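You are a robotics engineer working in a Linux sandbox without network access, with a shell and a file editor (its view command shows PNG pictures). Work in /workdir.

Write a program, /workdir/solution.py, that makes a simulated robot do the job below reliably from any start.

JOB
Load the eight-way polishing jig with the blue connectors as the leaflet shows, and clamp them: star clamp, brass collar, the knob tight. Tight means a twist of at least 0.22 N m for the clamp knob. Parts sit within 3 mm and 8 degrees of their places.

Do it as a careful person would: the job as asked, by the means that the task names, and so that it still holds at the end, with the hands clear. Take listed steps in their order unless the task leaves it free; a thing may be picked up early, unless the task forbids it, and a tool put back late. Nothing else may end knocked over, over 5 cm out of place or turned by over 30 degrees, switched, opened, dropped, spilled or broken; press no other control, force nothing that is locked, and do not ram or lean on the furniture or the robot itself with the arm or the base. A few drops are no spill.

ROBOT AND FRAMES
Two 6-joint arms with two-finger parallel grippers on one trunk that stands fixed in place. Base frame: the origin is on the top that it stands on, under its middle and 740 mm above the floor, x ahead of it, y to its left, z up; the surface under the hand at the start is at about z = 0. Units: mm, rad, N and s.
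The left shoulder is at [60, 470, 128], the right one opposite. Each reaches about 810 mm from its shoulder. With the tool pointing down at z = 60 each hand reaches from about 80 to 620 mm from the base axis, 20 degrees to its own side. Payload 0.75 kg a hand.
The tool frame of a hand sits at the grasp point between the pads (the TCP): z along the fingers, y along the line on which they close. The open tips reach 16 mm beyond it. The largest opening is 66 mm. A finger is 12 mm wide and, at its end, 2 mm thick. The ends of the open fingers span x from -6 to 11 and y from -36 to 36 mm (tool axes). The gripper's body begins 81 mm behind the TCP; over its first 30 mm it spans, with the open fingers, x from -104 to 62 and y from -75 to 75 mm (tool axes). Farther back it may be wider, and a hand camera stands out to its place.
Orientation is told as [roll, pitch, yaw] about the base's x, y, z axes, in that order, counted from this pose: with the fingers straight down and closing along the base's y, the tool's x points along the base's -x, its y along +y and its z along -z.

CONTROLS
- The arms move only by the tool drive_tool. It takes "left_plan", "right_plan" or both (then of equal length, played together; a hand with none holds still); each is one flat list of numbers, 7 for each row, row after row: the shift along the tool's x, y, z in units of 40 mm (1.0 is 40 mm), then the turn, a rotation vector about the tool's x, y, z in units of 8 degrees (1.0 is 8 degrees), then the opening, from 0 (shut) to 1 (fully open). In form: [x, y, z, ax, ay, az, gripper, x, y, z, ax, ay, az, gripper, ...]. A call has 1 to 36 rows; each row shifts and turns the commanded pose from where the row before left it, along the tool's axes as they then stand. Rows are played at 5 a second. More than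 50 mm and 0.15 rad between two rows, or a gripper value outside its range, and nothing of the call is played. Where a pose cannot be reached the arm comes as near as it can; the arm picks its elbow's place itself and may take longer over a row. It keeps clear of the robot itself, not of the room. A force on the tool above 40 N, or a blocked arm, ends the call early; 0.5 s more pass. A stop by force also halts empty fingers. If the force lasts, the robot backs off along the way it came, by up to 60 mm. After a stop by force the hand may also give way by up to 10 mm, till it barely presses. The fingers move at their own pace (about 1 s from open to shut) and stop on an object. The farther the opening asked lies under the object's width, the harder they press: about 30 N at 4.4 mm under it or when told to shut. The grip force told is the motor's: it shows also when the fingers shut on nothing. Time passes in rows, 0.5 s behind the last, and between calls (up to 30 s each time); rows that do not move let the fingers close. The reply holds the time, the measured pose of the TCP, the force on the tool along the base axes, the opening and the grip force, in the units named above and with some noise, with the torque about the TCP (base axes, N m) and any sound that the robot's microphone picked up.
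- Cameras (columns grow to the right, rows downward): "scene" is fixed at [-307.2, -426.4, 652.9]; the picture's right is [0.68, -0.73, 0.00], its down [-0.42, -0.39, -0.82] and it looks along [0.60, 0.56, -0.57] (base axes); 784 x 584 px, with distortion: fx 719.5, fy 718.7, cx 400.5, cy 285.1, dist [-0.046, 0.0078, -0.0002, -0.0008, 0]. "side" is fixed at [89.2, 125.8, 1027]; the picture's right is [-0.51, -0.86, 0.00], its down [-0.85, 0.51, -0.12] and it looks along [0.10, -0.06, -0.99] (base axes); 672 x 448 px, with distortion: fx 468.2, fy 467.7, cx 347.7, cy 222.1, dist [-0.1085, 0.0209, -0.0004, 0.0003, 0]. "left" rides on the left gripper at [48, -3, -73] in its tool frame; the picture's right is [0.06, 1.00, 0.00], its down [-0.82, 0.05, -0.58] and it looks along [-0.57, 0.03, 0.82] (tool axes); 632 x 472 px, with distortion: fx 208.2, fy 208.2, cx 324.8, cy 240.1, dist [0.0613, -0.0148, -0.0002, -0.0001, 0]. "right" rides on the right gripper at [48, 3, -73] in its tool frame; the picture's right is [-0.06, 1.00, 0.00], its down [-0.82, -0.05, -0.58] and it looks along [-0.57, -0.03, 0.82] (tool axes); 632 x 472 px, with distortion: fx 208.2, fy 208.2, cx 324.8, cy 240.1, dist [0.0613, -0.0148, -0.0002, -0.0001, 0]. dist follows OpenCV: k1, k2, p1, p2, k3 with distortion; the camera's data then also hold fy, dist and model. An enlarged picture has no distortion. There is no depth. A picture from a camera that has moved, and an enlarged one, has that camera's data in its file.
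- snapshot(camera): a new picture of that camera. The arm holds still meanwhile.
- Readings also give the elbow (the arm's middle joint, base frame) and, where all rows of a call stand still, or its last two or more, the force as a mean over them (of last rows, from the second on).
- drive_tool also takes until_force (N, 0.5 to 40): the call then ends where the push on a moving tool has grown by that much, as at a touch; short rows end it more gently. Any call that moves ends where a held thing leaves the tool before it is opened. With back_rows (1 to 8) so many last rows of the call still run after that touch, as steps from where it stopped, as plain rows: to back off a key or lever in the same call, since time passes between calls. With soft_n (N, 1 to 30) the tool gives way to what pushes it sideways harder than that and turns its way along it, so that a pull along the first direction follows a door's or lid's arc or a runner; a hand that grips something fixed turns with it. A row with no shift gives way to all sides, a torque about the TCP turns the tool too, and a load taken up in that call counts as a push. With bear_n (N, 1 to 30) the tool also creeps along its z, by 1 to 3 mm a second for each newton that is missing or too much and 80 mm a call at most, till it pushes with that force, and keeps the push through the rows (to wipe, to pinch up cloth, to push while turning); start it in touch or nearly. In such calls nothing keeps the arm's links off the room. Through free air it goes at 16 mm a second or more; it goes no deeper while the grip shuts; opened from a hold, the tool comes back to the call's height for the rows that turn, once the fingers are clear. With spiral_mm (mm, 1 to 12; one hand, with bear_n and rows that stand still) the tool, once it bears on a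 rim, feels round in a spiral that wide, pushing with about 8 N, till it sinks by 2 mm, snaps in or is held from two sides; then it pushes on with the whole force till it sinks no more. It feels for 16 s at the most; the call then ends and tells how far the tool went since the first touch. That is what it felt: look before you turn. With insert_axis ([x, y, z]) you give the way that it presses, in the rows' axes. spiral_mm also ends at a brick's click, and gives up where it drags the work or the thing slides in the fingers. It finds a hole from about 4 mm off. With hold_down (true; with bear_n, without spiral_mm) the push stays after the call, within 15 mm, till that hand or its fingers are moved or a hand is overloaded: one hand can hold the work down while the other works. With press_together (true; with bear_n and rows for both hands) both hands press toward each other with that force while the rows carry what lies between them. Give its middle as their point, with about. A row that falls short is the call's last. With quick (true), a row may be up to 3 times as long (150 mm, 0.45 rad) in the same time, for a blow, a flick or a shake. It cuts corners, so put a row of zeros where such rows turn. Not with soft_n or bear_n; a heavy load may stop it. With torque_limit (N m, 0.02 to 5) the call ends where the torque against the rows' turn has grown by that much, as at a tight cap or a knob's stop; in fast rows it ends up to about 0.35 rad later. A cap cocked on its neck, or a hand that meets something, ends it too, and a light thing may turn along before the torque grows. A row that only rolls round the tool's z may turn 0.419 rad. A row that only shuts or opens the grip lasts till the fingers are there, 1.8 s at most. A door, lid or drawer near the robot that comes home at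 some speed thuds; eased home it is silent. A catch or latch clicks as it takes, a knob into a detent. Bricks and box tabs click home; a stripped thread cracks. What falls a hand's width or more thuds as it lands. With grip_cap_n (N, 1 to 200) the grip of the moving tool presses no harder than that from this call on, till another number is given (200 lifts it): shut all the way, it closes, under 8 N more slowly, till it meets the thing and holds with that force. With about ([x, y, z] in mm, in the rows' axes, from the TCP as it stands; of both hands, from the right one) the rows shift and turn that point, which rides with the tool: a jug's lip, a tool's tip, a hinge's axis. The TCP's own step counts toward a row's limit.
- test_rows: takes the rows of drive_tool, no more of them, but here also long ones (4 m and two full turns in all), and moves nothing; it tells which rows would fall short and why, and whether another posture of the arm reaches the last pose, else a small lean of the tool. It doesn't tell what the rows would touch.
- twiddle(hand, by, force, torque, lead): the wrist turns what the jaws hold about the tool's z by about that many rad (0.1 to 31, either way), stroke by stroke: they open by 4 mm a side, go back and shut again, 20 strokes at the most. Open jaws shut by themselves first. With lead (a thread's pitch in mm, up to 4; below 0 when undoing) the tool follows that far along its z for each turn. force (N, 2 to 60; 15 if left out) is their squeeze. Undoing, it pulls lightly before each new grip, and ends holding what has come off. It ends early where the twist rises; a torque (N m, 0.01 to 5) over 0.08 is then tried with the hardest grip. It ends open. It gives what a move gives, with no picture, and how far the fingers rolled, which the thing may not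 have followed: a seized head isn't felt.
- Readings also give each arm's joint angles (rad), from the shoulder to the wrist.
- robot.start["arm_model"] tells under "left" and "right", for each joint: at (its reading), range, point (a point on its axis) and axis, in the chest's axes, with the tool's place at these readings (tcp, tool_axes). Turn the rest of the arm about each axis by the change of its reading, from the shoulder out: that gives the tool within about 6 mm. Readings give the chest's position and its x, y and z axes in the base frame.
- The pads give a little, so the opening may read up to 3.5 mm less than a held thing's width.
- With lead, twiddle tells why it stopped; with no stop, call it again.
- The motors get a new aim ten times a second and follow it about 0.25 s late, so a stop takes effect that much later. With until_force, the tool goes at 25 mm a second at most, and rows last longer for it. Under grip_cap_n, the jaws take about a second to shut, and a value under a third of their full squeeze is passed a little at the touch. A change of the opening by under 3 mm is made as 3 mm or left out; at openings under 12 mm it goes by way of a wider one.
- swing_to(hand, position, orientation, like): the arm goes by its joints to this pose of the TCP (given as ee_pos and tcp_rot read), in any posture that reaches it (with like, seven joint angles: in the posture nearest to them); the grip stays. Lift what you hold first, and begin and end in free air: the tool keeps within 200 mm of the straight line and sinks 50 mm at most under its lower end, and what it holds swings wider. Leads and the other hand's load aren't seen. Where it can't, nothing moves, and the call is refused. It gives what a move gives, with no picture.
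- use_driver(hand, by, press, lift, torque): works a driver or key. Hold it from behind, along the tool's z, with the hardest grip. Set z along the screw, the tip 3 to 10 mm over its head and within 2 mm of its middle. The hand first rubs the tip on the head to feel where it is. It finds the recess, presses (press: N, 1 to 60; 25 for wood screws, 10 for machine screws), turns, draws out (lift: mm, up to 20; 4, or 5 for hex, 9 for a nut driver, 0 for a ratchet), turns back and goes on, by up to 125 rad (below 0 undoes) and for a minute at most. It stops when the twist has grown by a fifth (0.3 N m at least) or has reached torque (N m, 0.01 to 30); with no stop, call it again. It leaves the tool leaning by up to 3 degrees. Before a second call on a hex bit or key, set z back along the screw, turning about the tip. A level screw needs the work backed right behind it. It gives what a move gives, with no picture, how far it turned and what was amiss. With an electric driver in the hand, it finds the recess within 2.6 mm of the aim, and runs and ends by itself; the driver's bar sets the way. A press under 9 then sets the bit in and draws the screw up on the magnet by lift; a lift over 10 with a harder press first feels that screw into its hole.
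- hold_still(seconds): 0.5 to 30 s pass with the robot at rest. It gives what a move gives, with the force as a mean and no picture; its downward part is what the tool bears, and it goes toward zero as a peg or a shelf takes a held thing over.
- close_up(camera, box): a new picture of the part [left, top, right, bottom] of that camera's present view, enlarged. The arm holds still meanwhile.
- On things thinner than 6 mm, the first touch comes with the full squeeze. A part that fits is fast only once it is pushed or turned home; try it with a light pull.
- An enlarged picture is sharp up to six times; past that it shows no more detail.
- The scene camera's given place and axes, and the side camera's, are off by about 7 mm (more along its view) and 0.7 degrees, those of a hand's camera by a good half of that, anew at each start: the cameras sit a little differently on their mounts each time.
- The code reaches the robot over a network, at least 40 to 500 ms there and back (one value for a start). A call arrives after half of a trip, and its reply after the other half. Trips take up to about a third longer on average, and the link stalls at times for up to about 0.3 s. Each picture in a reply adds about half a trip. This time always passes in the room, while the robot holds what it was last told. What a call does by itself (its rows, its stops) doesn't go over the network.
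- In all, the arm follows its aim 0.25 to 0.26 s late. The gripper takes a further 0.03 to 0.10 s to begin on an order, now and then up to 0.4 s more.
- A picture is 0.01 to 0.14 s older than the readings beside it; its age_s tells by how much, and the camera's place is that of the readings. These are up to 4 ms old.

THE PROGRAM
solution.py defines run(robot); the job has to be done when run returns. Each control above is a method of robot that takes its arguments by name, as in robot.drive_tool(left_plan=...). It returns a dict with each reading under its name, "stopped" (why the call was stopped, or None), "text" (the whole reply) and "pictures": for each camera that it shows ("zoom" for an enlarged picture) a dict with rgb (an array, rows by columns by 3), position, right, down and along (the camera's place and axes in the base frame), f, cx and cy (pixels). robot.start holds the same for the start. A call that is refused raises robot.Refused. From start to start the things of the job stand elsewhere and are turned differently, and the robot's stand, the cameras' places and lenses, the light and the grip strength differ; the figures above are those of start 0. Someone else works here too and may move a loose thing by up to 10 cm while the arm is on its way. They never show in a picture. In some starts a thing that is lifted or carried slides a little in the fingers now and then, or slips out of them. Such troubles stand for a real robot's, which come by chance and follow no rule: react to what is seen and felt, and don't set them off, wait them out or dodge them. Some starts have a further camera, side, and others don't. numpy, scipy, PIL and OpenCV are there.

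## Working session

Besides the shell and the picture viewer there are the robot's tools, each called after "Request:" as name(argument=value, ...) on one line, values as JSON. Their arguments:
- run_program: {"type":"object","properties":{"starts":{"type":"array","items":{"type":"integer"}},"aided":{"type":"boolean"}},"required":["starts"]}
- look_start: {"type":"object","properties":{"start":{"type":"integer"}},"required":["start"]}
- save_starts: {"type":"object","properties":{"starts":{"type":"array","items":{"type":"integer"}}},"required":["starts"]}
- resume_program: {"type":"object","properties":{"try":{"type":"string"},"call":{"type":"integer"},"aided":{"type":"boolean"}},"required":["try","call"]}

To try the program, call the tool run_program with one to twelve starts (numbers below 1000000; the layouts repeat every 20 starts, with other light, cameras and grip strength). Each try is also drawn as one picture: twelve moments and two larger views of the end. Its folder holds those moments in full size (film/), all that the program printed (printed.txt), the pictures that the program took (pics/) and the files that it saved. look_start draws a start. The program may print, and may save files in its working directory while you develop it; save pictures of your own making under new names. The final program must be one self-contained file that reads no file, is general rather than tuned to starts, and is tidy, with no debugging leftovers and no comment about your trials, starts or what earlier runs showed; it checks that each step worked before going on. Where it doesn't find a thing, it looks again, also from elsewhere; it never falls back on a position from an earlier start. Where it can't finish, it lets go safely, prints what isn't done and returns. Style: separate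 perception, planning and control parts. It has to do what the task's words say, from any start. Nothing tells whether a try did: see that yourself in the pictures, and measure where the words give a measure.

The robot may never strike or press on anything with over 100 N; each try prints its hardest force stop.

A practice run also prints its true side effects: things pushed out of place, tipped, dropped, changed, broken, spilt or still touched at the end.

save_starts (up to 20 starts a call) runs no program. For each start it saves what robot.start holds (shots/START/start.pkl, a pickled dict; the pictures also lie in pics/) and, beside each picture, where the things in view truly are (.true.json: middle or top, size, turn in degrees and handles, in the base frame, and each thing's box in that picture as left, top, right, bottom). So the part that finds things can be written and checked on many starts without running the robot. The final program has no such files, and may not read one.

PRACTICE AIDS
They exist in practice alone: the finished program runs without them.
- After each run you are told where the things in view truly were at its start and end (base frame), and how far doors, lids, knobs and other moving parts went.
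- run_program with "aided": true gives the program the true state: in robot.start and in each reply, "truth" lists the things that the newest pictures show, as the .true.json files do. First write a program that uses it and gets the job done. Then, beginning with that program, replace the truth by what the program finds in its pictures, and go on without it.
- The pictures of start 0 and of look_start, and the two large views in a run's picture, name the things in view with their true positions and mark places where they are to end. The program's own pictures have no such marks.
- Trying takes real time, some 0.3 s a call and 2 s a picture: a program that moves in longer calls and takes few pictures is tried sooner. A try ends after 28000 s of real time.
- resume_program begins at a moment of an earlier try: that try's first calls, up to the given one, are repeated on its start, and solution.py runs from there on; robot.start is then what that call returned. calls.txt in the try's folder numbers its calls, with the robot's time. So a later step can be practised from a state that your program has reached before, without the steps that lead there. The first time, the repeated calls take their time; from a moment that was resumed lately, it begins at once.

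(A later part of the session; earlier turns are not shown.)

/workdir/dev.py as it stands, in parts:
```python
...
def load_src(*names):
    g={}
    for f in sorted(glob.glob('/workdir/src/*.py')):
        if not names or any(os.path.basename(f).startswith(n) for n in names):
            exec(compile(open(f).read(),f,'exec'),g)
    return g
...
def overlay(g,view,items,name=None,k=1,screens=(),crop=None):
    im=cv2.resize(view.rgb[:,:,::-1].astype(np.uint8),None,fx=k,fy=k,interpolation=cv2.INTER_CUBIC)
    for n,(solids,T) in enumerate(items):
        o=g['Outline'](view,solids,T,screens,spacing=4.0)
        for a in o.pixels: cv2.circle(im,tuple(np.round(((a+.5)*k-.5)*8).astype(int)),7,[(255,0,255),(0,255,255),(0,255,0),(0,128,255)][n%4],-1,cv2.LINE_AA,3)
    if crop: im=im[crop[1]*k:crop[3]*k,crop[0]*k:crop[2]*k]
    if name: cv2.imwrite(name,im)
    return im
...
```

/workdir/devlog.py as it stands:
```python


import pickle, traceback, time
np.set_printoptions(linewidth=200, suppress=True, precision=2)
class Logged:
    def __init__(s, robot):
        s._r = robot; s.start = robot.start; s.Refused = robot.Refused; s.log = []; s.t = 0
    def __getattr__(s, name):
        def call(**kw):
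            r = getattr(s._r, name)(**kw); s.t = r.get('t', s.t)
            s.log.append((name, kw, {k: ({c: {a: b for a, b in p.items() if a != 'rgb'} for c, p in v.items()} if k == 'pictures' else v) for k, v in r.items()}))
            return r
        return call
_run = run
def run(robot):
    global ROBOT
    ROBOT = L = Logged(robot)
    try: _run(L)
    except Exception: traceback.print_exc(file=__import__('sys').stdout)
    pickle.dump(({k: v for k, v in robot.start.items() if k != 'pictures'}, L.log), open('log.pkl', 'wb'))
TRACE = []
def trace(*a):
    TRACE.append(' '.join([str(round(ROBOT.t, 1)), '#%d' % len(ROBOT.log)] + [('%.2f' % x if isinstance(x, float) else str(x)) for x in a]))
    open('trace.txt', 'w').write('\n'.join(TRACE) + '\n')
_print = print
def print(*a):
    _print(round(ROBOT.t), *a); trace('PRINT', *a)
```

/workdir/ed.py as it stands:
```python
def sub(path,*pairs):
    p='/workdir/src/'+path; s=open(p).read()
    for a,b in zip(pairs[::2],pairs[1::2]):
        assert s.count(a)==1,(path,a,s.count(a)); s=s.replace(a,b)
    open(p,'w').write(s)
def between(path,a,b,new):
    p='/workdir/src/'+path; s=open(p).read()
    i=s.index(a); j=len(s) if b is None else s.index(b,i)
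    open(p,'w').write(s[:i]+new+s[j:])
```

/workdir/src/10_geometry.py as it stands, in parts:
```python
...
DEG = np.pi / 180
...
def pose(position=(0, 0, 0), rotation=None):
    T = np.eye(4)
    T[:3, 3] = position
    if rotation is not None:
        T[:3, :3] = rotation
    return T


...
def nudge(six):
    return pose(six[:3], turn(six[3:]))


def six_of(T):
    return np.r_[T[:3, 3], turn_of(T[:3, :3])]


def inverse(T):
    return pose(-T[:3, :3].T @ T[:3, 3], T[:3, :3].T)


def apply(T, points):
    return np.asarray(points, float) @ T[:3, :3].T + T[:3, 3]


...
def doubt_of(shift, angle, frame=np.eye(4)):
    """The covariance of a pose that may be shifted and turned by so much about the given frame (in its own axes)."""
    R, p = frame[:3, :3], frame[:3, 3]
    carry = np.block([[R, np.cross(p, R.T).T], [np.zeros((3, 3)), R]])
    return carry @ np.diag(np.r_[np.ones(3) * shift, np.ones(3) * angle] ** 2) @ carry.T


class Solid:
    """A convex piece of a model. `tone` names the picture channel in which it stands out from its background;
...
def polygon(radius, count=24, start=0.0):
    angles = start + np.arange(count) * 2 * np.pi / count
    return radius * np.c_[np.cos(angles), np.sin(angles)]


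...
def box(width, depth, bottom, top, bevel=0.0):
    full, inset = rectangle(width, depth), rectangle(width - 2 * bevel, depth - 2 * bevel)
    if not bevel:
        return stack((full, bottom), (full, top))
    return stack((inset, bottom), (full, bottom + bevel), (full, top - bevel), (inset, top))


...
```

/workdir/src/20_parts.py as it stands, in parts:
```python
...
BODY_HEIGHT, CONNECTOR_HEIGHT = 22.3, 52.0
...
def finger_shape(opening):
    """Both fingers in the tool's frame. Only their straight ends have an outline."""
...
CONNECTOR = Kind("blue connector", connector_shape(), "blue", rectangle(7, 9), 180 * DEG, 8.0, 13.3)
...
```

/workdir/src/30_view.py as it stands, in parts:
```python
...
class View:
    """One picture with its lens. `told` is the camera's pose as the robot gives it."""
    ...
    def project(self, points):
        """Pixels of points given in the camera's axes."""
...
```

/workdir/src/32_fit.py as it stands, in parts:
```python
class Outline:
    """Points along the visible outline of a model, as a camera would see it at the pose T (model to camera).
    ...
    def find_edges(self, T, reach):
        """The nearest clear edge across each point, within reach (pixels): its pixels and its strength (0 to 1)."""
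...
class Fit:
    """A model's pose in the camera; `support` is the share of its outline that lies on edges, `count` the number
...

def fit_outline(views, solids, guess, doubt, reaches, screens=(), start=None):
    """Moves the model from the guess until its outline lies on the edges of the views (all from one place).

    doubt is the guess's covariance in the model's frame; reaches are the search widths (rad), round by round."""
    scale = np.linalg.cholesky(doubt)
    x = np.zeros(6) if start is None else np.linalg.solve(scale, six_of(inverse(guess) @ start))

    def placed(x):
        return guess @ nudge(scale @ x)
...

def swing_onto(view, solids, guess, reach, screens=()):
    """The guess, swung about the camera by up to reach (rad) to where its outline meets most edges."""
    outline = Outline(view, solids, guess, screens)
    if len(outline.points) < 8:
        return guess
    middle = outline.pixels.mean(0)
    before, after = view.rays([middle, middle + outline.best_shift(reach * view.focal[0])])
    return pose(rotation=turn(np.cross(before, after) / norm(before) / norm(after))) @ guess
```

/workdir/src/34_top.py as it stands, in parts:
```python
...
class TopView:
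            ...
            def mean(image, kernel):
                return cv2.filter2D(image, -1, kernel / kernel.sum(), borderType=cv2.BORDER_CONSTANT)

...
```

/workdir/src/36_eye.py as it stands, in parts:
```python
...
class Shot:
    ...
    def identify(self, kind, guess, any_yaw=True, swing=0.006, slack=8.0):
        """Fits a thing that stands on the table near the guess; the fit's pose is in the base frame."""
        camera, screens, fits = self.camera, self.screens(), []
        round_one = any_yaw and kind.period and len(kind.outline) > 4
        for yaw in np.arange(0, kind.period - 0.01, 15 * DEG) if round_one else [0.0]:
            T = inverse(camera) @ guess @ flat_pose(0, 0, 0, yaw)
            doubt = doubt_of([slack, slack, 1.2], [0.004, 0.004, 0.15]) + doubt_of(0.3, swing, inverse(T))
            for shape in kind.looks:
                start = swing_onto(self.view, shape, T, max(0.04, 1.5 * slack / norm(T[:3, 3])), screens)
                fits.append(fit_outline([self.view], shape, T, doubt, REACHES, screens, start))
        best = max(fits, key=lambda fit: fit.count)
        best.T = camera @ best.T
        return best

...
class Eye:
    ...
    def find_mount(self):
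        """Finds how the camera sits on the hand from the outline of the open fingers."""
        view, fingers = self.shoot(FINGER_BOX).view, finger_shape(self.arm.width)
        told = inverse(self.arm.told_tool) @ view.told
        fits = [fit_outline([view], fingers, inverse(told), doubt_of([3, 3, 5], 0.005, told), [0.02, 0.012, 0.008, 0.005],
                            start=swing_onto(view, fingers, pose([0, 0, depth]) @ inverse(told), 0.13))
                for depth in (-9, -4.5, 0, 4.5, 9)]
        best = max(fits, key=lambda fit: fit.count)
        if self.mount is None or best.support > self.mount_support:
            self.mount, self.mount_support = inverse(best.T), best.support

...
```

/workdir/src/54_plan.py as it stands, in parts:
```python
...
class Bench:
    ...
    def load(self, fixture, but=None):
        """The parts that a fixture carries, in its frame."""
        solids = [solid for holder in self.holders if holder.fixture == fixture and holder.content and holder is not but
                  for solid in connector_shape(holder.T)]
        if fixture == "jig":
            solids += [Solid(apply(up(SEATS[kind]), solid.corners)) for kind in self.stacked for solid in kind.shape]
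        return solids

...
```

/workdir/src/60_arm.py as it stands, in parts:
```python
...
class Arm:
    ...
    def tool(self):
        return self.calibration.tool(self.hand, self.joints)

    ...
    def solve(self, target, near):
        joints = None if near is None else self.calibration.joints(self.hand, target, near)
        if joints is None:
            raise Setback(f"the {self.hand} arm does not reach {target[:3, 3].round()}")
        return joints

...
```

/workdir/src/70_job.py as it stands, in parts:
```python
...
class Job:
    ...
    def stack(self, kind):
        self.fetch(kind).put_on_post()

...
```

```bash
cd /workdir && python3 - <<'EOF'
from ed import *
between('32_fit.py','def fit_outline(','def swing_onto','''def fit_outline(view, solids, guess, doubt, reaches, screens=(), start=None, swell=0.0):
    """Moves the model from the guess until its outline lies on the edges of the view.

    doubt is the guess's covariance in the model's frame; reaches are the search widths (rad), round by round;
    swell is by how many pixels the whole outline may show too wide or too narrow."""
    scale = np.linalg.cholesky(doubt)
    x = np.zeros(7)
    if start is not None:
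        x[:6] = np.linalg.solve(scale, six_of(inverse(guess) @ start))

    def placed(x):
        return guess @ nudge(scale @ x[:6])

    for reach in reaches:
        outline = Outline(view, solids, placed(x), screens)
        if len(outline.points) < 12:
            return Fit(guess)
        width = max(reach * view.focal[0], 2.0)
        edges, strength = outline.find_edges(placed(x), width)
        noise = max(width / 5, 0.3 + view.focal[0] / 3000)

        def misses(x):
            pixels = view.project(apply(placed(x), outline.points))
            return (((pixels - edges) * outline.normals).sum(1) + swell * x[6]) / noise

        miss = misses(x)
        J = np.column_stack([(misses(x + 1e-3 * unit) - miss) / 1e-3 for unit in np.eye(7)])
        for _ in range(8):
            trust = 0.3 * strength * outline.weights / (1 + miss ** 2 / 2) ** 2
            H = (J.T * trust) @ J + np.eye(7)
            x = x - np.linalg.solve(H, (J.T * trust) @ miss + x)
            miss = misses(x)
    on_edge = (np.abs(miss) < 2) & (strength > 0.2)
    return Fit(placed(x), on_edge.mean(), int(on_edge.sum()), scale @ np.linalg.inv(H)[:6, :6] @ scale.T)


''')
p='/workdir/src/36_eye.py'; s=open(p).read()
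s=s.replace('fit_outline([self.view],','fit_outline(self.view,').replace('fit_outline([view],','fit_outline(view,'); open(p,'w').write(s)
EOF
cat > t15.py <<'EOF'
import pickle,glob,sys
from dev import *
g=load_src(); globals().update(g)
np.set_printoptions(linewidth=200,suppress=True,precision=2)
C=[c for f in sorted(glob.glob('sets/*.pkl')) for c in pickle.load(open(f,'rb'))[0] if c.get('kind')=='blue connector' and 'seat' in c and len(c['looks'])==2]
def view(l,lin):
    v=View(dict(l['pic'],rgb=cv2.imread(l['pic']['file'])[:,:,::-1].copy()))
    if lin:
        r,gg,b=cv2.split(cv2.GaussianBlur(v.rgb,(0,0),0.6))
        v.channels['blue']=(b-r)*1.5 if lin==1 else 200*(b-r)/((r+gg+b)/3+150)
    return v
def shape(tip,foot,w):
    boot=stack((polygon(foot,12),BODY_HEIGHT),(polygon(tip,12),52.0))
    return [Solid(box(7.1,w,0,BODY_HEIGHT),'blue',1,'c'),Solid(boot,'blue',.5,'c')]
def trial(name,lin,swell,sh,sz,slide=0):
    E=[];S=[]
    for c in C[::2]:
        T=c['looks'][0]['prior']@pose([0,0,slide]); row=[]
        for k,l in enumerate(c['looks']):
            v=view(l,lin); tool=inverse(l['mount']); fingers=[(finger_shape(l['width']),tool,0.2)]
            guess=tool@T; pinch=inverse(T)@pose([3.5,0,14])
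            d=doubt_of([1.3,.7,sz[k]],[.02,.04,.03],pinch)
            f=fit_outline(v,sh,guess,d,[0.04,0.02,0.012,0.008,0.005],fingers,swell=swell)
            T=l['mount']@f.T; e=six_of(inverse(c['seat'])@T); row+=[e[0],e[2]]; S.append(f.support)
        E.append(row)
    E=np.array(E); print(name,lin,swell,sz,'slide',slide,'mean',E.mean(0),'sd',E.std(0),'max',np.abs(E).max(0),'support',np.percentile(S,[0,10,50]),flush=True)
old=CONNECTOR.shape; new=shape(1.4,3.35,8.9)
if sys.argv[1]=='0':
    trial('old',0,0,old,(.4,.4)); trial('old',1,0,old,(.4,.4)); trial('new',1,0,new,(.4,.4)); trial('new',1,.8,new,(.4,.4)); trial('new',2,.8,new,(.4,.4)); trial('new',0,.8,new,(.4,.4))
else:
    trial('new',1,0,new,(3,3)); trial('new',1,.3,new,(3,3)); trial('new',1,.8,new,(3,3)); trial('new',1,.8,new,(3,3),4); trial('new',1,.3,new,(3,3),4);  trial('old',1,.3,old,(3,3))
EOF
export OMP_NUM_THREADS=1; python3 t15.py 0 > /tmp/a & python3 t15.py 1 > /tmp/b; wait; cat /tmp/a /tmp/b
```

```text
old 0 0 (0.4, 0.4) slide 0 mean [-0.35  0.79 -0.26  0.76] sd [0.76 1.33 0.74 1.26] max [3.   4.87 3.06 4.42] support [0.45 0.55 0.75]
old 1 0 (0.4, 0.4) slide 0 mean [-0.22  0.84 -0.11  0.85] sd [0.75 1.3  0.72 1.22] max [3.1  4.83 3.28 4.43] support [0.48 0.53 0.72]
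new 1 0 (0.4, 0.4) slide 0 mean [-0.27  0.78 -0.18  0.76] sd [0.75 1.31 0.73 1.23] max [3.06 4.79 3.26 4.38] support [0.45 0.52 0.73]
new 1 0.8 (0.4, 0.4) slide 0 mean [-0.19  0.82 -0.14  0.8 ] sd [0.8  1.34 0.79 1.28] max [3.26 5.   3.08 4.53] support [0.45 0.53 0.77]
new 2 0.8 (0.4, 0.4) slide 0 mean [-0.21  0.81 -0.17  0.78] sd [0.79 1.34 0.78 1.28] max [3.24 5.   2.98 4.51] support [0.44 0.52 0.74]
new 0 0.8 (0.4, 0.4) slide 0 mean [-0.21  0.81 -0.18  0.77] sd [0.79 1.34 0.77 1.29] max [3.21 5.01 2.92 4.5 ] support [0.48 0.55 0.75]
new 1 0 (3, 3) slide 0 mean [-0.47  0.48 -0.32  0.55] sd [0.75 1.14 0.79 1.09] max [2.74 3.77 3.25 4.08] support [0.45 0.53 0.75]
new 1 0.3 (3, 3) slide 0 mean [-0.38  0.6  -0.3   0.61] sd [0.75 1.16 0.74 1.06] max [2.92 4.26 3.13 4.28] support [0.45 0.52 0.76]
new 1 0.8 (3, 3) slide 0 mean [-0.22  0.8  -0.22  0.73] sd [0.84 1.29 0.78 1.16] max [3.13 4.95 2.94 4.1 ] support [0.45 0.53 0.77]
new 1 0.8 (3, 3) slide 4 mean [0.27 1.53 0.09 1.18] sd [1.09 1.39 0.96 1.27] max [3.22 5.68 2.89 5.22] support [0.45 0.51 0.74]
new 1 0.3 (3, 3) slide 4 mean [-0.11  1.02 -0.25  0.71] sd [0.93 1.25 0.75 1.08] max [2.84 4.9  3.07 4.28] support [0.38 0.51 0.75]
old 1 0.3 (3, 3) slide 0 mean [-0.18  0.92 -0.05  1.06] sd [0.87 1.17 0.78 0.99] max [3.01 4.42 3.21 4.22] support [0.46 0.55 0.75]
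```

```bash
cd /workdir && cat > t16.py <<'EOF'
exec(open('t15.py').read().split("old=CONNECTOR")[0])
new=shape(1.4,3.35,8.9)
for c in C:
    T0=c['looks'][0]['prior']; e0=six_of(inverse(c['seat'])@T0)
    if abs(e0[2])<1.8: continue
    out=[]
    for l in c['looks']:
        v=view(l,1); tool=inverse(l['mount']); fingers=[(finger_shape(l['width']),tool,0.2)]; pinch=inverse(T0)@pose([3.5,0,14])
        f=fit_outline(v,new,tool@T0,doubt_of([2,.7,4],[.02,.08,.03],pinch),[0.04,0.02,0.012,0.008,0.005],fingers,swell=.1)
        e=six_of(inverse(c['seat'])@l['mount']@f.T); out+=[e[0],e[2],e[4]/DEG]
    print(c['run'],c['looks'][0]['n'],'prior',e0[[0,2]],'fits',np.array(out),'feet',np.array([(inverse(s)@T0)[2,3] for n,s,_ in c['feet']]),'lean',round(abs(np.arcsin(T0[0,2]))/DEG))
EOF
python3 t16.py
```

```text
021_start3 85 prior [0.12 2.38] fits [-1.3   2.    5.13  0.17  3.32  8.94] feet [2.38] lean 24
021_start5 231 prior [-2.33  3.04] fits [-0.16  2.4   2.   -0.48 -0.33 -1.96] feet [10.29 10.16  3.04] lean 12
022_start1 212 prior [2.62 3.34] fits [-0.31  1.    0.46  0.8   2.96  2.6 ] feet [3.34] lean 12
022_start11 55 prior [0.42 2.74] fits [-1.38  0.49 -1.6  -0.89  1.44 -0.9 ] feet [2.74] lean 12
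022_start11 179 prior [0.91 2.51] fits [-1.18  0.22  1.51 -0.79  0.74  1.83] feet [10.11 10.03  9.65  2.51] lean 12
022_start11 303 prior [-0.86  3.15] fits [-1.85  2.8   1.84 -1.52  0.09  2.6 ] feet [11.68 11.54 11.45  3.15] lean 12
022_start12 254 prior [0.08 4.91] fits [-1.61  3.6   5.28 -2.05  1.54  3.55] feet [9.28 9.15 4.91] lean 12
022_start3 88 prior [0.04 2.88] fits [-1.33  2.93  5.31  0.32  4.34  9.52] feet [2.88] lean 24
022_start3 114 prior [0.52 4.34] fits [ -0.89   3.25 -12.75   0.07   4.95  -8.04] feet [4.88 4.73 4.34] lean 24
022_start3 147 prior [2.55 4.55] fits [-1.21  3.08  4.3   0.4   4.42  7.82] feet [9.05 8.76 4.55] lean 24
022_start4 264 prior [0.58 2.59] fits [-0.27  3.04  0.86 -0.08  3.11  0.88] feet [7.33 2.59] lean 24
022_start9 88 prior [0.87 2.42] fits [-1.81  1.17  4.16  0.31  3.14  9.68] feet [2.42] lean 24
022_start9 114 prior [3.1  3.19] fits [-0.69  1.69 -2.49  0.86  3.51  1.42] feet [3.19] lean 24
022_start9 201 prior [0.4  1.95] fits [-0.06  2.39  4.83 -0.1   2.31  4.44] feet [1.95] lean 24
```

```bash
cd /workdir && rm -f /tmp/m.png; cat > t17.py <<'EOF'
exec(open('t15.py').read().split("old=CONNECTOR")[0])
new=shape(1.4,3.35,8.9); ims=[]
for c in C:
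    if (c['run'],c['looks'][0]['n']) not in (('022_start3',114),('022_start9',88),('022_start12',254)): continue
    T0=c['looks'][0]['prior']
    for l in c['looks']:
        v=view(l,1); tool=inverse(l['mount']); fingers=[(finger_shape(l['width']),tool,0.2)]; pinch=inverse(T0)@pose([3.5,0,14])
        f=fit_outline(v,new,tool@T0,doubt_of([2,.7,4],[.02,.08,.03],pinch),[0.04,0.02,0.012,0.008,0.005],fingers,swell=.1)
        v.rgb=255*(v.rgb/255)**.6
        ims.append(overlay(g,v,[(new,tool@c['seat']),(new,tool@T0),(new,f.T)][::2],None,2,fingers,[260,150,380,472]))
cv2.imwrite('/tmp/m.png',np.hstack(ims))
EOF
python3 t17.py; ls /tmp/m.png
```

```text
/tmp/m.png
```

View /tmp/m.png

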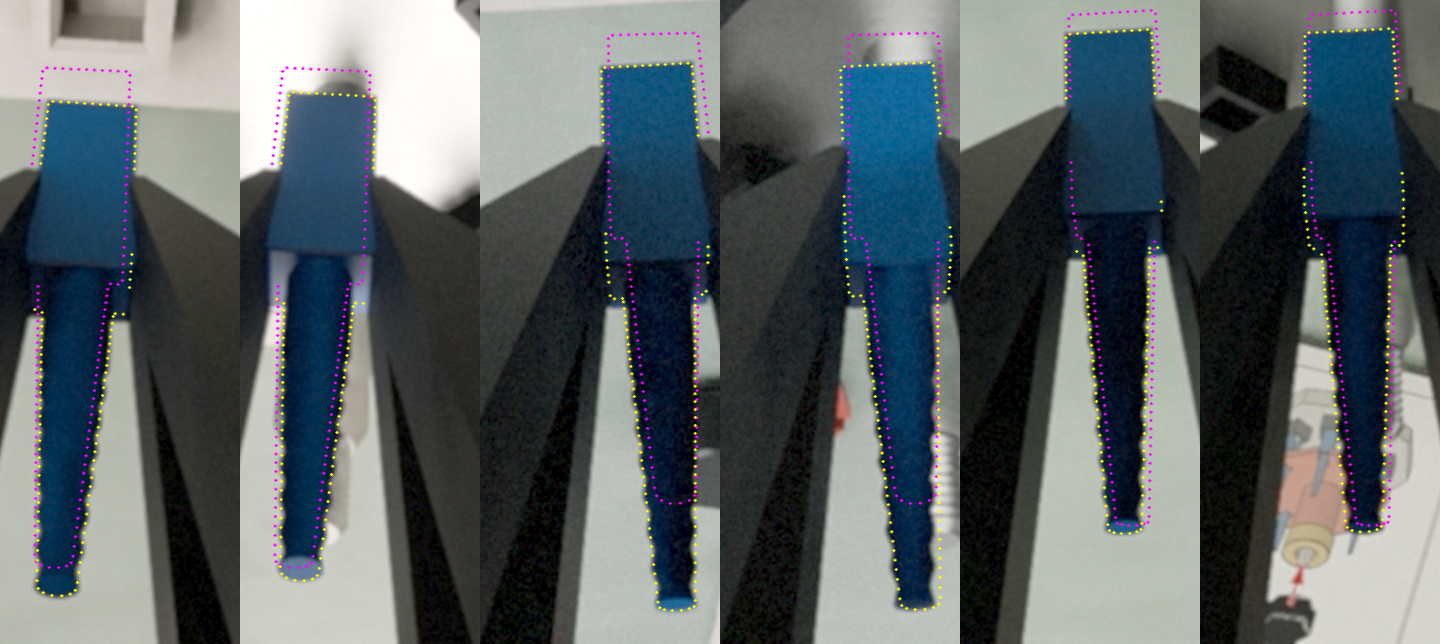

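```bash
cd /workdir && cat build.sh && wc -l src/*.py
```

```text
#!/bin/sh
# sh build.sh        -> dev build (trace + log);  sh build.sh final -> clean build
cd /workdir
if [ "$1" = final ]; then cat src/*.py | grep -v '^ *trace(' > solution.py; else cat src/*.py $@ devlog.py > solution.py; fi
python3 -m py_compile solution.py && wc -l solution.py
  148 src/10_geometry.py
  120 src/20_parts.py
   63 src/30_view.py
  138 src/32_fit.py
   89 src/34_top.py
  123 src/36_eye.py
   98 src/50_kin.py
   62 src/52_calib.py
  183 src/54_plan.py
  137 src/60_arm.py
  280 src/62_hand.py
  212 src/70_job.py
 1653 total
```

```bash
cd /workdir && cat src/0*.py src/10_geometry.py src/20_parts.py src/30_view.py
```

```text
import numpy as np
import cv2
from scipy.spatial import ConvexHull
from scipy.spatial.transform import Rotation
from scipy.linalg import block_diag
from scipy.optimize import linear_sum_assignment

# ======================================================================================
# Geometry: poses are 4 x 4 matrices, lengths mm, angles rad
# ======================================================================================

DEG = np.pi / 180
DOWN = np.diag([-1.0, 1.0, -1.0])


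def pose(position=(0, 0, 0), rotation=None):
    T = np.eye(4)
    T[:3, 3] = position
    if rotation is not None:
        T[:3, :3] = rotation
    return T


def turn(vector):
    return cv2.Rodrigues(np.asarray(vector, float))[0]


def turn_of(rotation):
    return Rotation.from_matrix(rotation).as_rotvec()


def about_z(angle):
    return turn([0, 0, angle])


def flat_pose(x, y, z=0.0, yaw=0.0):
    return pose([x, y, z], about_z(yaw))


def nudge(six):
    return pose(six[:3], turn(six[3:]))


def six_of(T):
    return np.r_[T[:3, 3], turn_of(T[:3, :3])]


def inverse(T):
    return pose(-T[:3, :3].T @ T[:3, 3], T[:3, :3].T)


def apply(T, points):
    return np.asarray(points, float) @ T[:3, :3].T + T[:3, 3]


def yaw_of(T):
    return np.arctan2(T[1, 0], T[0, 0])


def wrap(angle, period=2 * np.pi):
    return (angle + period / 2) % period - period / 2


def norm(vector):
    return float(np.linalg.norm(vector))


def angle_about(axis, a, b):
    """The turn about the axis that takes the direction a toward b."""
    return np.arctan2(axis @ np.cross(a, b), a @ b - (a @ axis) * (b @ axis))


def doubt_of(shift, angle, frame=np.eye(4)):
    """The covariance of a pose that may be shifted and turned by so much about the given frame (in its own axes)."""
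    R, p = frame[:3, :3], frame[:3, 3]
    carry = np.block([[R, np.cross(p, R.T).T], [np.zeros((3, 3)), R]])
    return carry @ np.diag(np.r_[np.ones(3) * shift, np.ones(3) * angle] ** 2) @ carry.T


class Solid:
    """A convex piece of a model. `tone` names the picture channel in which it stands out from its background;
    pieces with the same `body` show no edge against each other."""

    def __init__(self, corners, tone=None, weight=1.0, body=None):
        self.tone, self.weight, self.body = tone, weight, body
        corners = np.asarray(corners, float)
        hull = ConvexHull(corners)
        self.corners = corners[hull.vertices]
        self.middle = self.corners.mean(0)
        self.radius = np.linalg.norm(self.corners - self.middle, axis=1).max()
        planes = hull.equations
        self.planes = planes[np.unique(np.round(planes, 4) + 0.0, axis=0, return_index=True)[1]]
        ends, sides = [], []
        for face, others in enumerate(hull.neighbors):
            for k, other in enumerate(others):
                if other > face and planes[face, :3] @ planes[other, :3] < 1 - 1e-7:
                    ends.append(corners[np.delete(hull.simplices[face], k)])
                    sides.append(planes[[face, other]])
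        self.ends, self.sides = np.array(ends), np.array(sides)

    def outline(self, eye):
        facing = self.sides @ np.r_[eye, 1.0] > 0
        return self.ends[facing[:, 0] != facing[:, 1]]

    def hides(self, eye, points, margin=0.0):
        """For each point, whether the body, grown by the margin, lies between it and the eye."""
        rays = points - eye
        length = np.linalg.norm(rays, axis=1)
        offset = self.middle - eye
        near = offset @ offset - (rays @ offset / length) ** 2 < (self.radius + 2 * abs(margin) + 1) ** 2
        hidden = np.zeros(len(points), bool)
        if near.any():
            height = self.planes @ np.r_[eye, 1.0] - margin
            rate = rays[near] @ self.planes[:, :3].T
            rate[np.abs(rate) < 1e-9] = 1e-9
            crossing = -height / rate
            enter = np.where(rate < 0, crossing, 0).max(1)
            leave = np.where(rate > 0, crossing, 1).min(1)
            hidden[near] = enter < np.minimum(leave, 1 - 0.3 / length[near])
        return hidden


def rectangle(width, depth):
    return np.array([[1, 1], [-1, 1], [-1, -1], [1, -1]]) * [width / 2, depth / 2]


def polygon(radius, count=24, start=0.0):
    angles = start + np.arange(count) * 2 * np.pi / count
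    return radius * np.c_[np.cos(angles), np.sin(angles)]


def stack(*layers):
    """The corners of a body given by (cross-section, height) layers."""
    return np.vstack([np.c_[section, np.full(len(section), z)] for section, z in layers])


def box(width, depth, bottom, top, bevel=0.0):
    full, inset = rectangle(width, depth), rectangle(width - 2 * bevel, depth - 2 * bevel)
    if not bevel:
        return stack((full, bottom), (full, top))
    return stack((inset, bottom), (full, bottom + bevel), (full, top - bevel), (inset, top))


def drum(radius, bottom, top, bevel=0.0, count=24):
    full, inset = polygon(radius, count), polygon(radius - bevel, count)
    if not bevel:
        return stack((full, bottom), (full, top))
    return stack((inset, bottom), (full, bottom + bevel), (full, top - bevel), (inset, top))


# ======================================================================================
# The shapes of the things and of the fingers, each in its own frame (origin under its middle)
# ======================================================================================

SOCKET_RING = 36.0
SOCKET_FLOOR, SOCKET_TOP = 21.8, 30.5
POST_SHOULDER, POST_TOP = 86.0, 100.0
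RACK_FLOOR, RACK_SLOT_TOP, RACK_PITCH = 10.0, 17.0, 32.0
BODY_HEIGHT, CONNECTOR_HEIGHT = 22.3, 52.0
STAR_PLATE, STAR_HEIGHT, COLLAR_HEIGHT, KNOB_HEIGHT = 3.8, 34.0, 12.0, 20.0
FINGER_TIP, FINGER_MIDDLE, FULL_OPENING = 16.0, 3.5, 66.0


def slab(width, depth, bottom, top, bevel):
    full = rectangle(width, depth)
    return stack((full, bottom), (full, top - bevel), (rectangle(width - 2 * bevel, depth - 2 * bevel), top))


def socket_pose(index):
    """Where a connector's foot sits in the jig; its x points outward."""
    return flat_pose(0, 0, SOCKET_FLOOR, index * 45 * DEG) @ flat_pose(SOCKET_RING, 0)


def slot_pose(index):
    return flat_pose(0, RACK_PITCH * (index - 2), RACK_FLOOR)


def grip_pose(height, facing=0.0, lean=0.0, middle=FINGER_MIDDLE):
    """The tool's pose with its fingertips so high over a point. Its camera lies in the direction `facing`,
    and it leans that way by `lean`."""
    return (flat_pose(0, 0, height, facing) @ pose(rotation=turn([0, lean, 0]) @ np.diag([1.0, -1.0, -1.0]))
            @ pose([-middle, 0, -FINGER_TIP]))


def connector_shape(T=np.eye(4), tone="blue", weight=1.0):
    boot = stack((polygon(3.35, 12), BODY_HEIGHT), (polygon(1.22, 12), CONNECTOR_HEIGHT))
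    return [Solid(apply(T, box(7.1, 8.9, 0, BODY_HEIGHT)), tone, weight, "connector"),
            Solid(apply(T, boot), tone, weight / 2, "connector")]


def jig_shape():
    rim = polygon(51.8 / np.cos(22.5 * DEG), 8, 22.5 * DEG)
    solids = [Solid(slab(139.7, 139.7, 0.25, 12, 1.25), "dark"),
              Solid(stack((rim, SOCKET_FLOOR - 0.3), (rim, SOCKET_FLOOR)), "light", 0.7),
              Solid(stack((rim * 0.995, 12), (rim * 0.995, SOCKET_FLOOR - 0.3))),
              Solid(drum(6, SOCKET_FLOOR, POST_SHOULDER, count=12)),
              Solid(drum(4, POST_SHOULDER, POST_TOP, count=12))]
    for k in range(4):
        side = flat_pose(0, 0, 0, k * 90 * DEG)
        solids.append(Solid(apply(side @ flat_pose(59.1, 0), slab(11.95, 32.1, 11.7, 20.1, 0.6)), "light"))
        solids.append(Solid(apply(side @ flat_pose(59.05, 59.05), drum(3.85, 12, 12.5, count=12)), "light"))
    for k in range(8):
        solids.append(Solid(apply(socket_pose(k), box(14.0, 15.65, 0, SOCKET_TOP - SOCKET_FLOOR)), "dark"))
    return solids


def rack_shape(shaded=False):
    """With its sides in the shade, only the rack's top stands out."""
    solids = [Solid(slab(34.4, 188.6, 0, RACK_FLOOR, 0.5), "light")]
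    if shaded:
        solids = [Solid(box(34, 188.2, RACK_FLOOR - 0.4, RACK_FLOOR), "light"), Solid(box(33.8, 188, 0, RACK_FLOOR - 0.4))]
    for end in (-1, 1):
        solids.append(Solid(apply(flat_pose(0, 85.65 * end), drum(3.85, RACK_FLOOR, RACK_FLOOR + 0.5, count=12)), "dark"))
    for k in range(5):
        solids.append(Solid(apply(slot_pose(k), box(14.0, 16.0, 0, RACK_SLOT_TOP - RACK_FLOOR))))
    return solids


def star_shape():
    def slot_corner(index, radius, side):
        return about_z(index * 45 * DEG)[:2, :2] @ [radius, 3.5 * side]

    sections = [np.array([slot_corner(k, 31.6, side) for k in range(8) for side in (-1, 1)])]
    sections += [np.array([slot_corner(k + step, radius, side) for radius in (31.6, 46.0)
                           for step, side in ((0, 1), (1, -1))]) for k in range(8)]
    pieces = [stack((section, 0), (section, STAR_PLATE)) for section in sections]
    return [Solid(piece, "red", body="star") for piece in pieces + [drum(13.5, STAR_PLATE, STAR_HEIGHT, 0.5)]]


def knob_shape():
    lobes = [apply(flat_pose(0, 0, 0, k * 60 * DEG) @ flat_pose(11.95, 0), drum(6.55, 5, KNOB_HEIGHT, 0.6, 12))
             for k in range(6)]
    return [Solid(piece, "dark", body="knob") for piece in lobes + [drum(16.1, 5, KNOB_HEIGHT, 0.6), drum(9, 0, 5)]]


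def finger_shape(opening):
    """Both fingers in the tool's frame. Only their straight ends have an outline."""
    def section(z, side):
        share = (FINGER_TIP - z) / 40
        xs, ys = (-1.5 - 14.5 * share, 8.5 + 7.84 * share), (4.06 * share, 1.66 + 18.1 * share)
        return np.array([[x, side * (opening / 2 + y)] for x in xs for y in ys]), z

    solids = []
    for side in (-1, 1):
        knee = np.array([[x, side * (opening / 2 + y)] for x in (-24, 22) for y in (3, 32)])
        solids.append(Solid(stack(section(FINGER_TIP, side), section(-9, side)), "dark", body="finger"))
        solids.append(Solid(stack(section(-9, side), section(-24, side), (knee, -42), (knee, -80)), body="finger"))
    return solids


class Kind:
    """A kind of thing. Seen from above it fills `outline` in the top view's `layer`; turned by `period` it looks the
    same. A loose part is `width` wide where it is held, with the fingertips `grip` over its foot. `looks` are its
    shape and other ways in which it may show."""

    def __init__(self, name, shape, layer, outline, period, width=0.0, grip=0.0, looks=()):
        self.name, self.shape, self.layer, self.outline, self.period = name, shape, layer, outline, period
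        self.width, self.grip, self.looks = width, grip, [shape, *looks]
        self.radius = np.linalg.norm(outline, axis=1).max()
        self.height = max(solid.corners[:, 2].max() for solid in shape)


JIG = Kind("jig", jig_shape(), "filled", rectangle(140, 140), 90 * DEG)
RACK = Kind("rack", rack_shape(), "filled", rectangle(34, 188), 180 * DEG, looks=[rack_shape(shaded=True)])
CONNECTOR = Kind("blue connector", connector_shape(), "blue", rectangle(7, 9), 180 * DEG, 8.0, 13.3)
STAR = Kind("star clamp", star_shape(), "red", polygon(45), 45 * DEG, 27.0, 18.0)
COLLAR = Kind("brass collar", [Solid(drum(16, 0, COLLAR_HEIGHT, 0.8, 32), "brass")], "brass", polygon(16), 0.0, 30.5, 3.0)
KNOB = Kind("clamp knob", knob_shape(), "dark", polygon(18), 60 * DEG, 35.0, 7.0)


# ======================================================================================
# Perception: pictures, and fitting the outline of a model to them
# ======================================================================================

class View:
    """One picture with its lens. `told` is the camera's pose as the robot gives it."""

    def __init__(self, picture):
        self.rgb = np.asarray(picture["rgb"], np.float32)
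        self.height, self.width = self.rgb.shape[:2]
        self.focal = np.array([picture["f"], picture.get("fy") or picture["f"]], float)
        self.centre = np.array([picture["cx"], picture["cy"]], float)
        dist = picture.get("dist")
        self.dist = np.zeros(5) if dist is None else np.asarray(dist, float)
        axes = np.column_stack([picture["right"], picture["down"], picture["along"]])
        self.told = pose(picture["position"], Rotation.from_matrix(axes).as_matrix())
        self.channels = {}

    def project(self, points):
        """Pixels of points given in the camera's axes."""
        depth = np.maximum(points[:, 2], 1e-3)
        x, y = np.clip(points[:, 0] / depth, -9, 9), np.clip(points[:, 1] / depth, -9, 9)
        k1, k2, p1, p2, k3 = self.dist
        r2 = np.minimum(x * x + y * y, 4.0)
        gain = 1 + r2 * (k1 + r2 * (k2 + r2 * k3))
        u = x * gain + 2 * p1 * x * y + p2 * (r2 + 2 * x * x)
        v = y * gain + p1 * (r2 + 2 * y * y) + 2 * p2 * x * y
        return np.c_[u, v] * self.focal + self.centre

    def rays(self, pixels):
        """Directions, in the camera's axes and of depth 1, through these pixels."""
        pixels = np.asarray(pixels, float).reshape(-1, 2)
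        rays = np.c_[(pixels - self.centre) / self.focal, np.ones(len(pixels))]
        for _ in range(8):
            rays[:, :2] += (pixels - self.project(rays)) / self.focal
        return rays

    def inside(self, pixels, border=2.0):
        return ((pixels[:, 0] > border) & (pixels[:, 0] < self.width - 1 - border)
                & (pixels[:, 1] > border) & (pixels[:, 1] < self.height - 1 - border))

    def channel(self, tone):
        """A picture in which things of this tone are bright."""
        if tone not in self.channels:
            r, g, b = cv2.split(cv2.GaussianBlur(self.rgb, (0, 0), 0.6))
            grey = (r + g + b) / 3
            self.channels[tone] = {
                "light": lambda: grey,
                "dark": lambda: -grey,
                "blue": lambda: 160 * (b - r) / (grey + 50),
                "red": lambda: 160 * (r - g) / (grey + 50),
                "brass": lambda: 200 * (np.minimum(r, g) - b) / (grey + 50),
            }[tone]()
        return self.channels[tone]


def sample(image, pixels):
    pixels = np.asarray(pixels, np.float32)
    rows = pixels.reshape(len(pixels), -1, 2)
    values = cv2.remap(image, rows[..., 0], rows[..., 1], cv2.INTER_LINEAR, borderMode=cv2.BORDER_REPLICATE)
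    return values.reshape(pixels.shape[:-1] + image.shape[2:])cat: 'src/0*.py': No such file or directory
```

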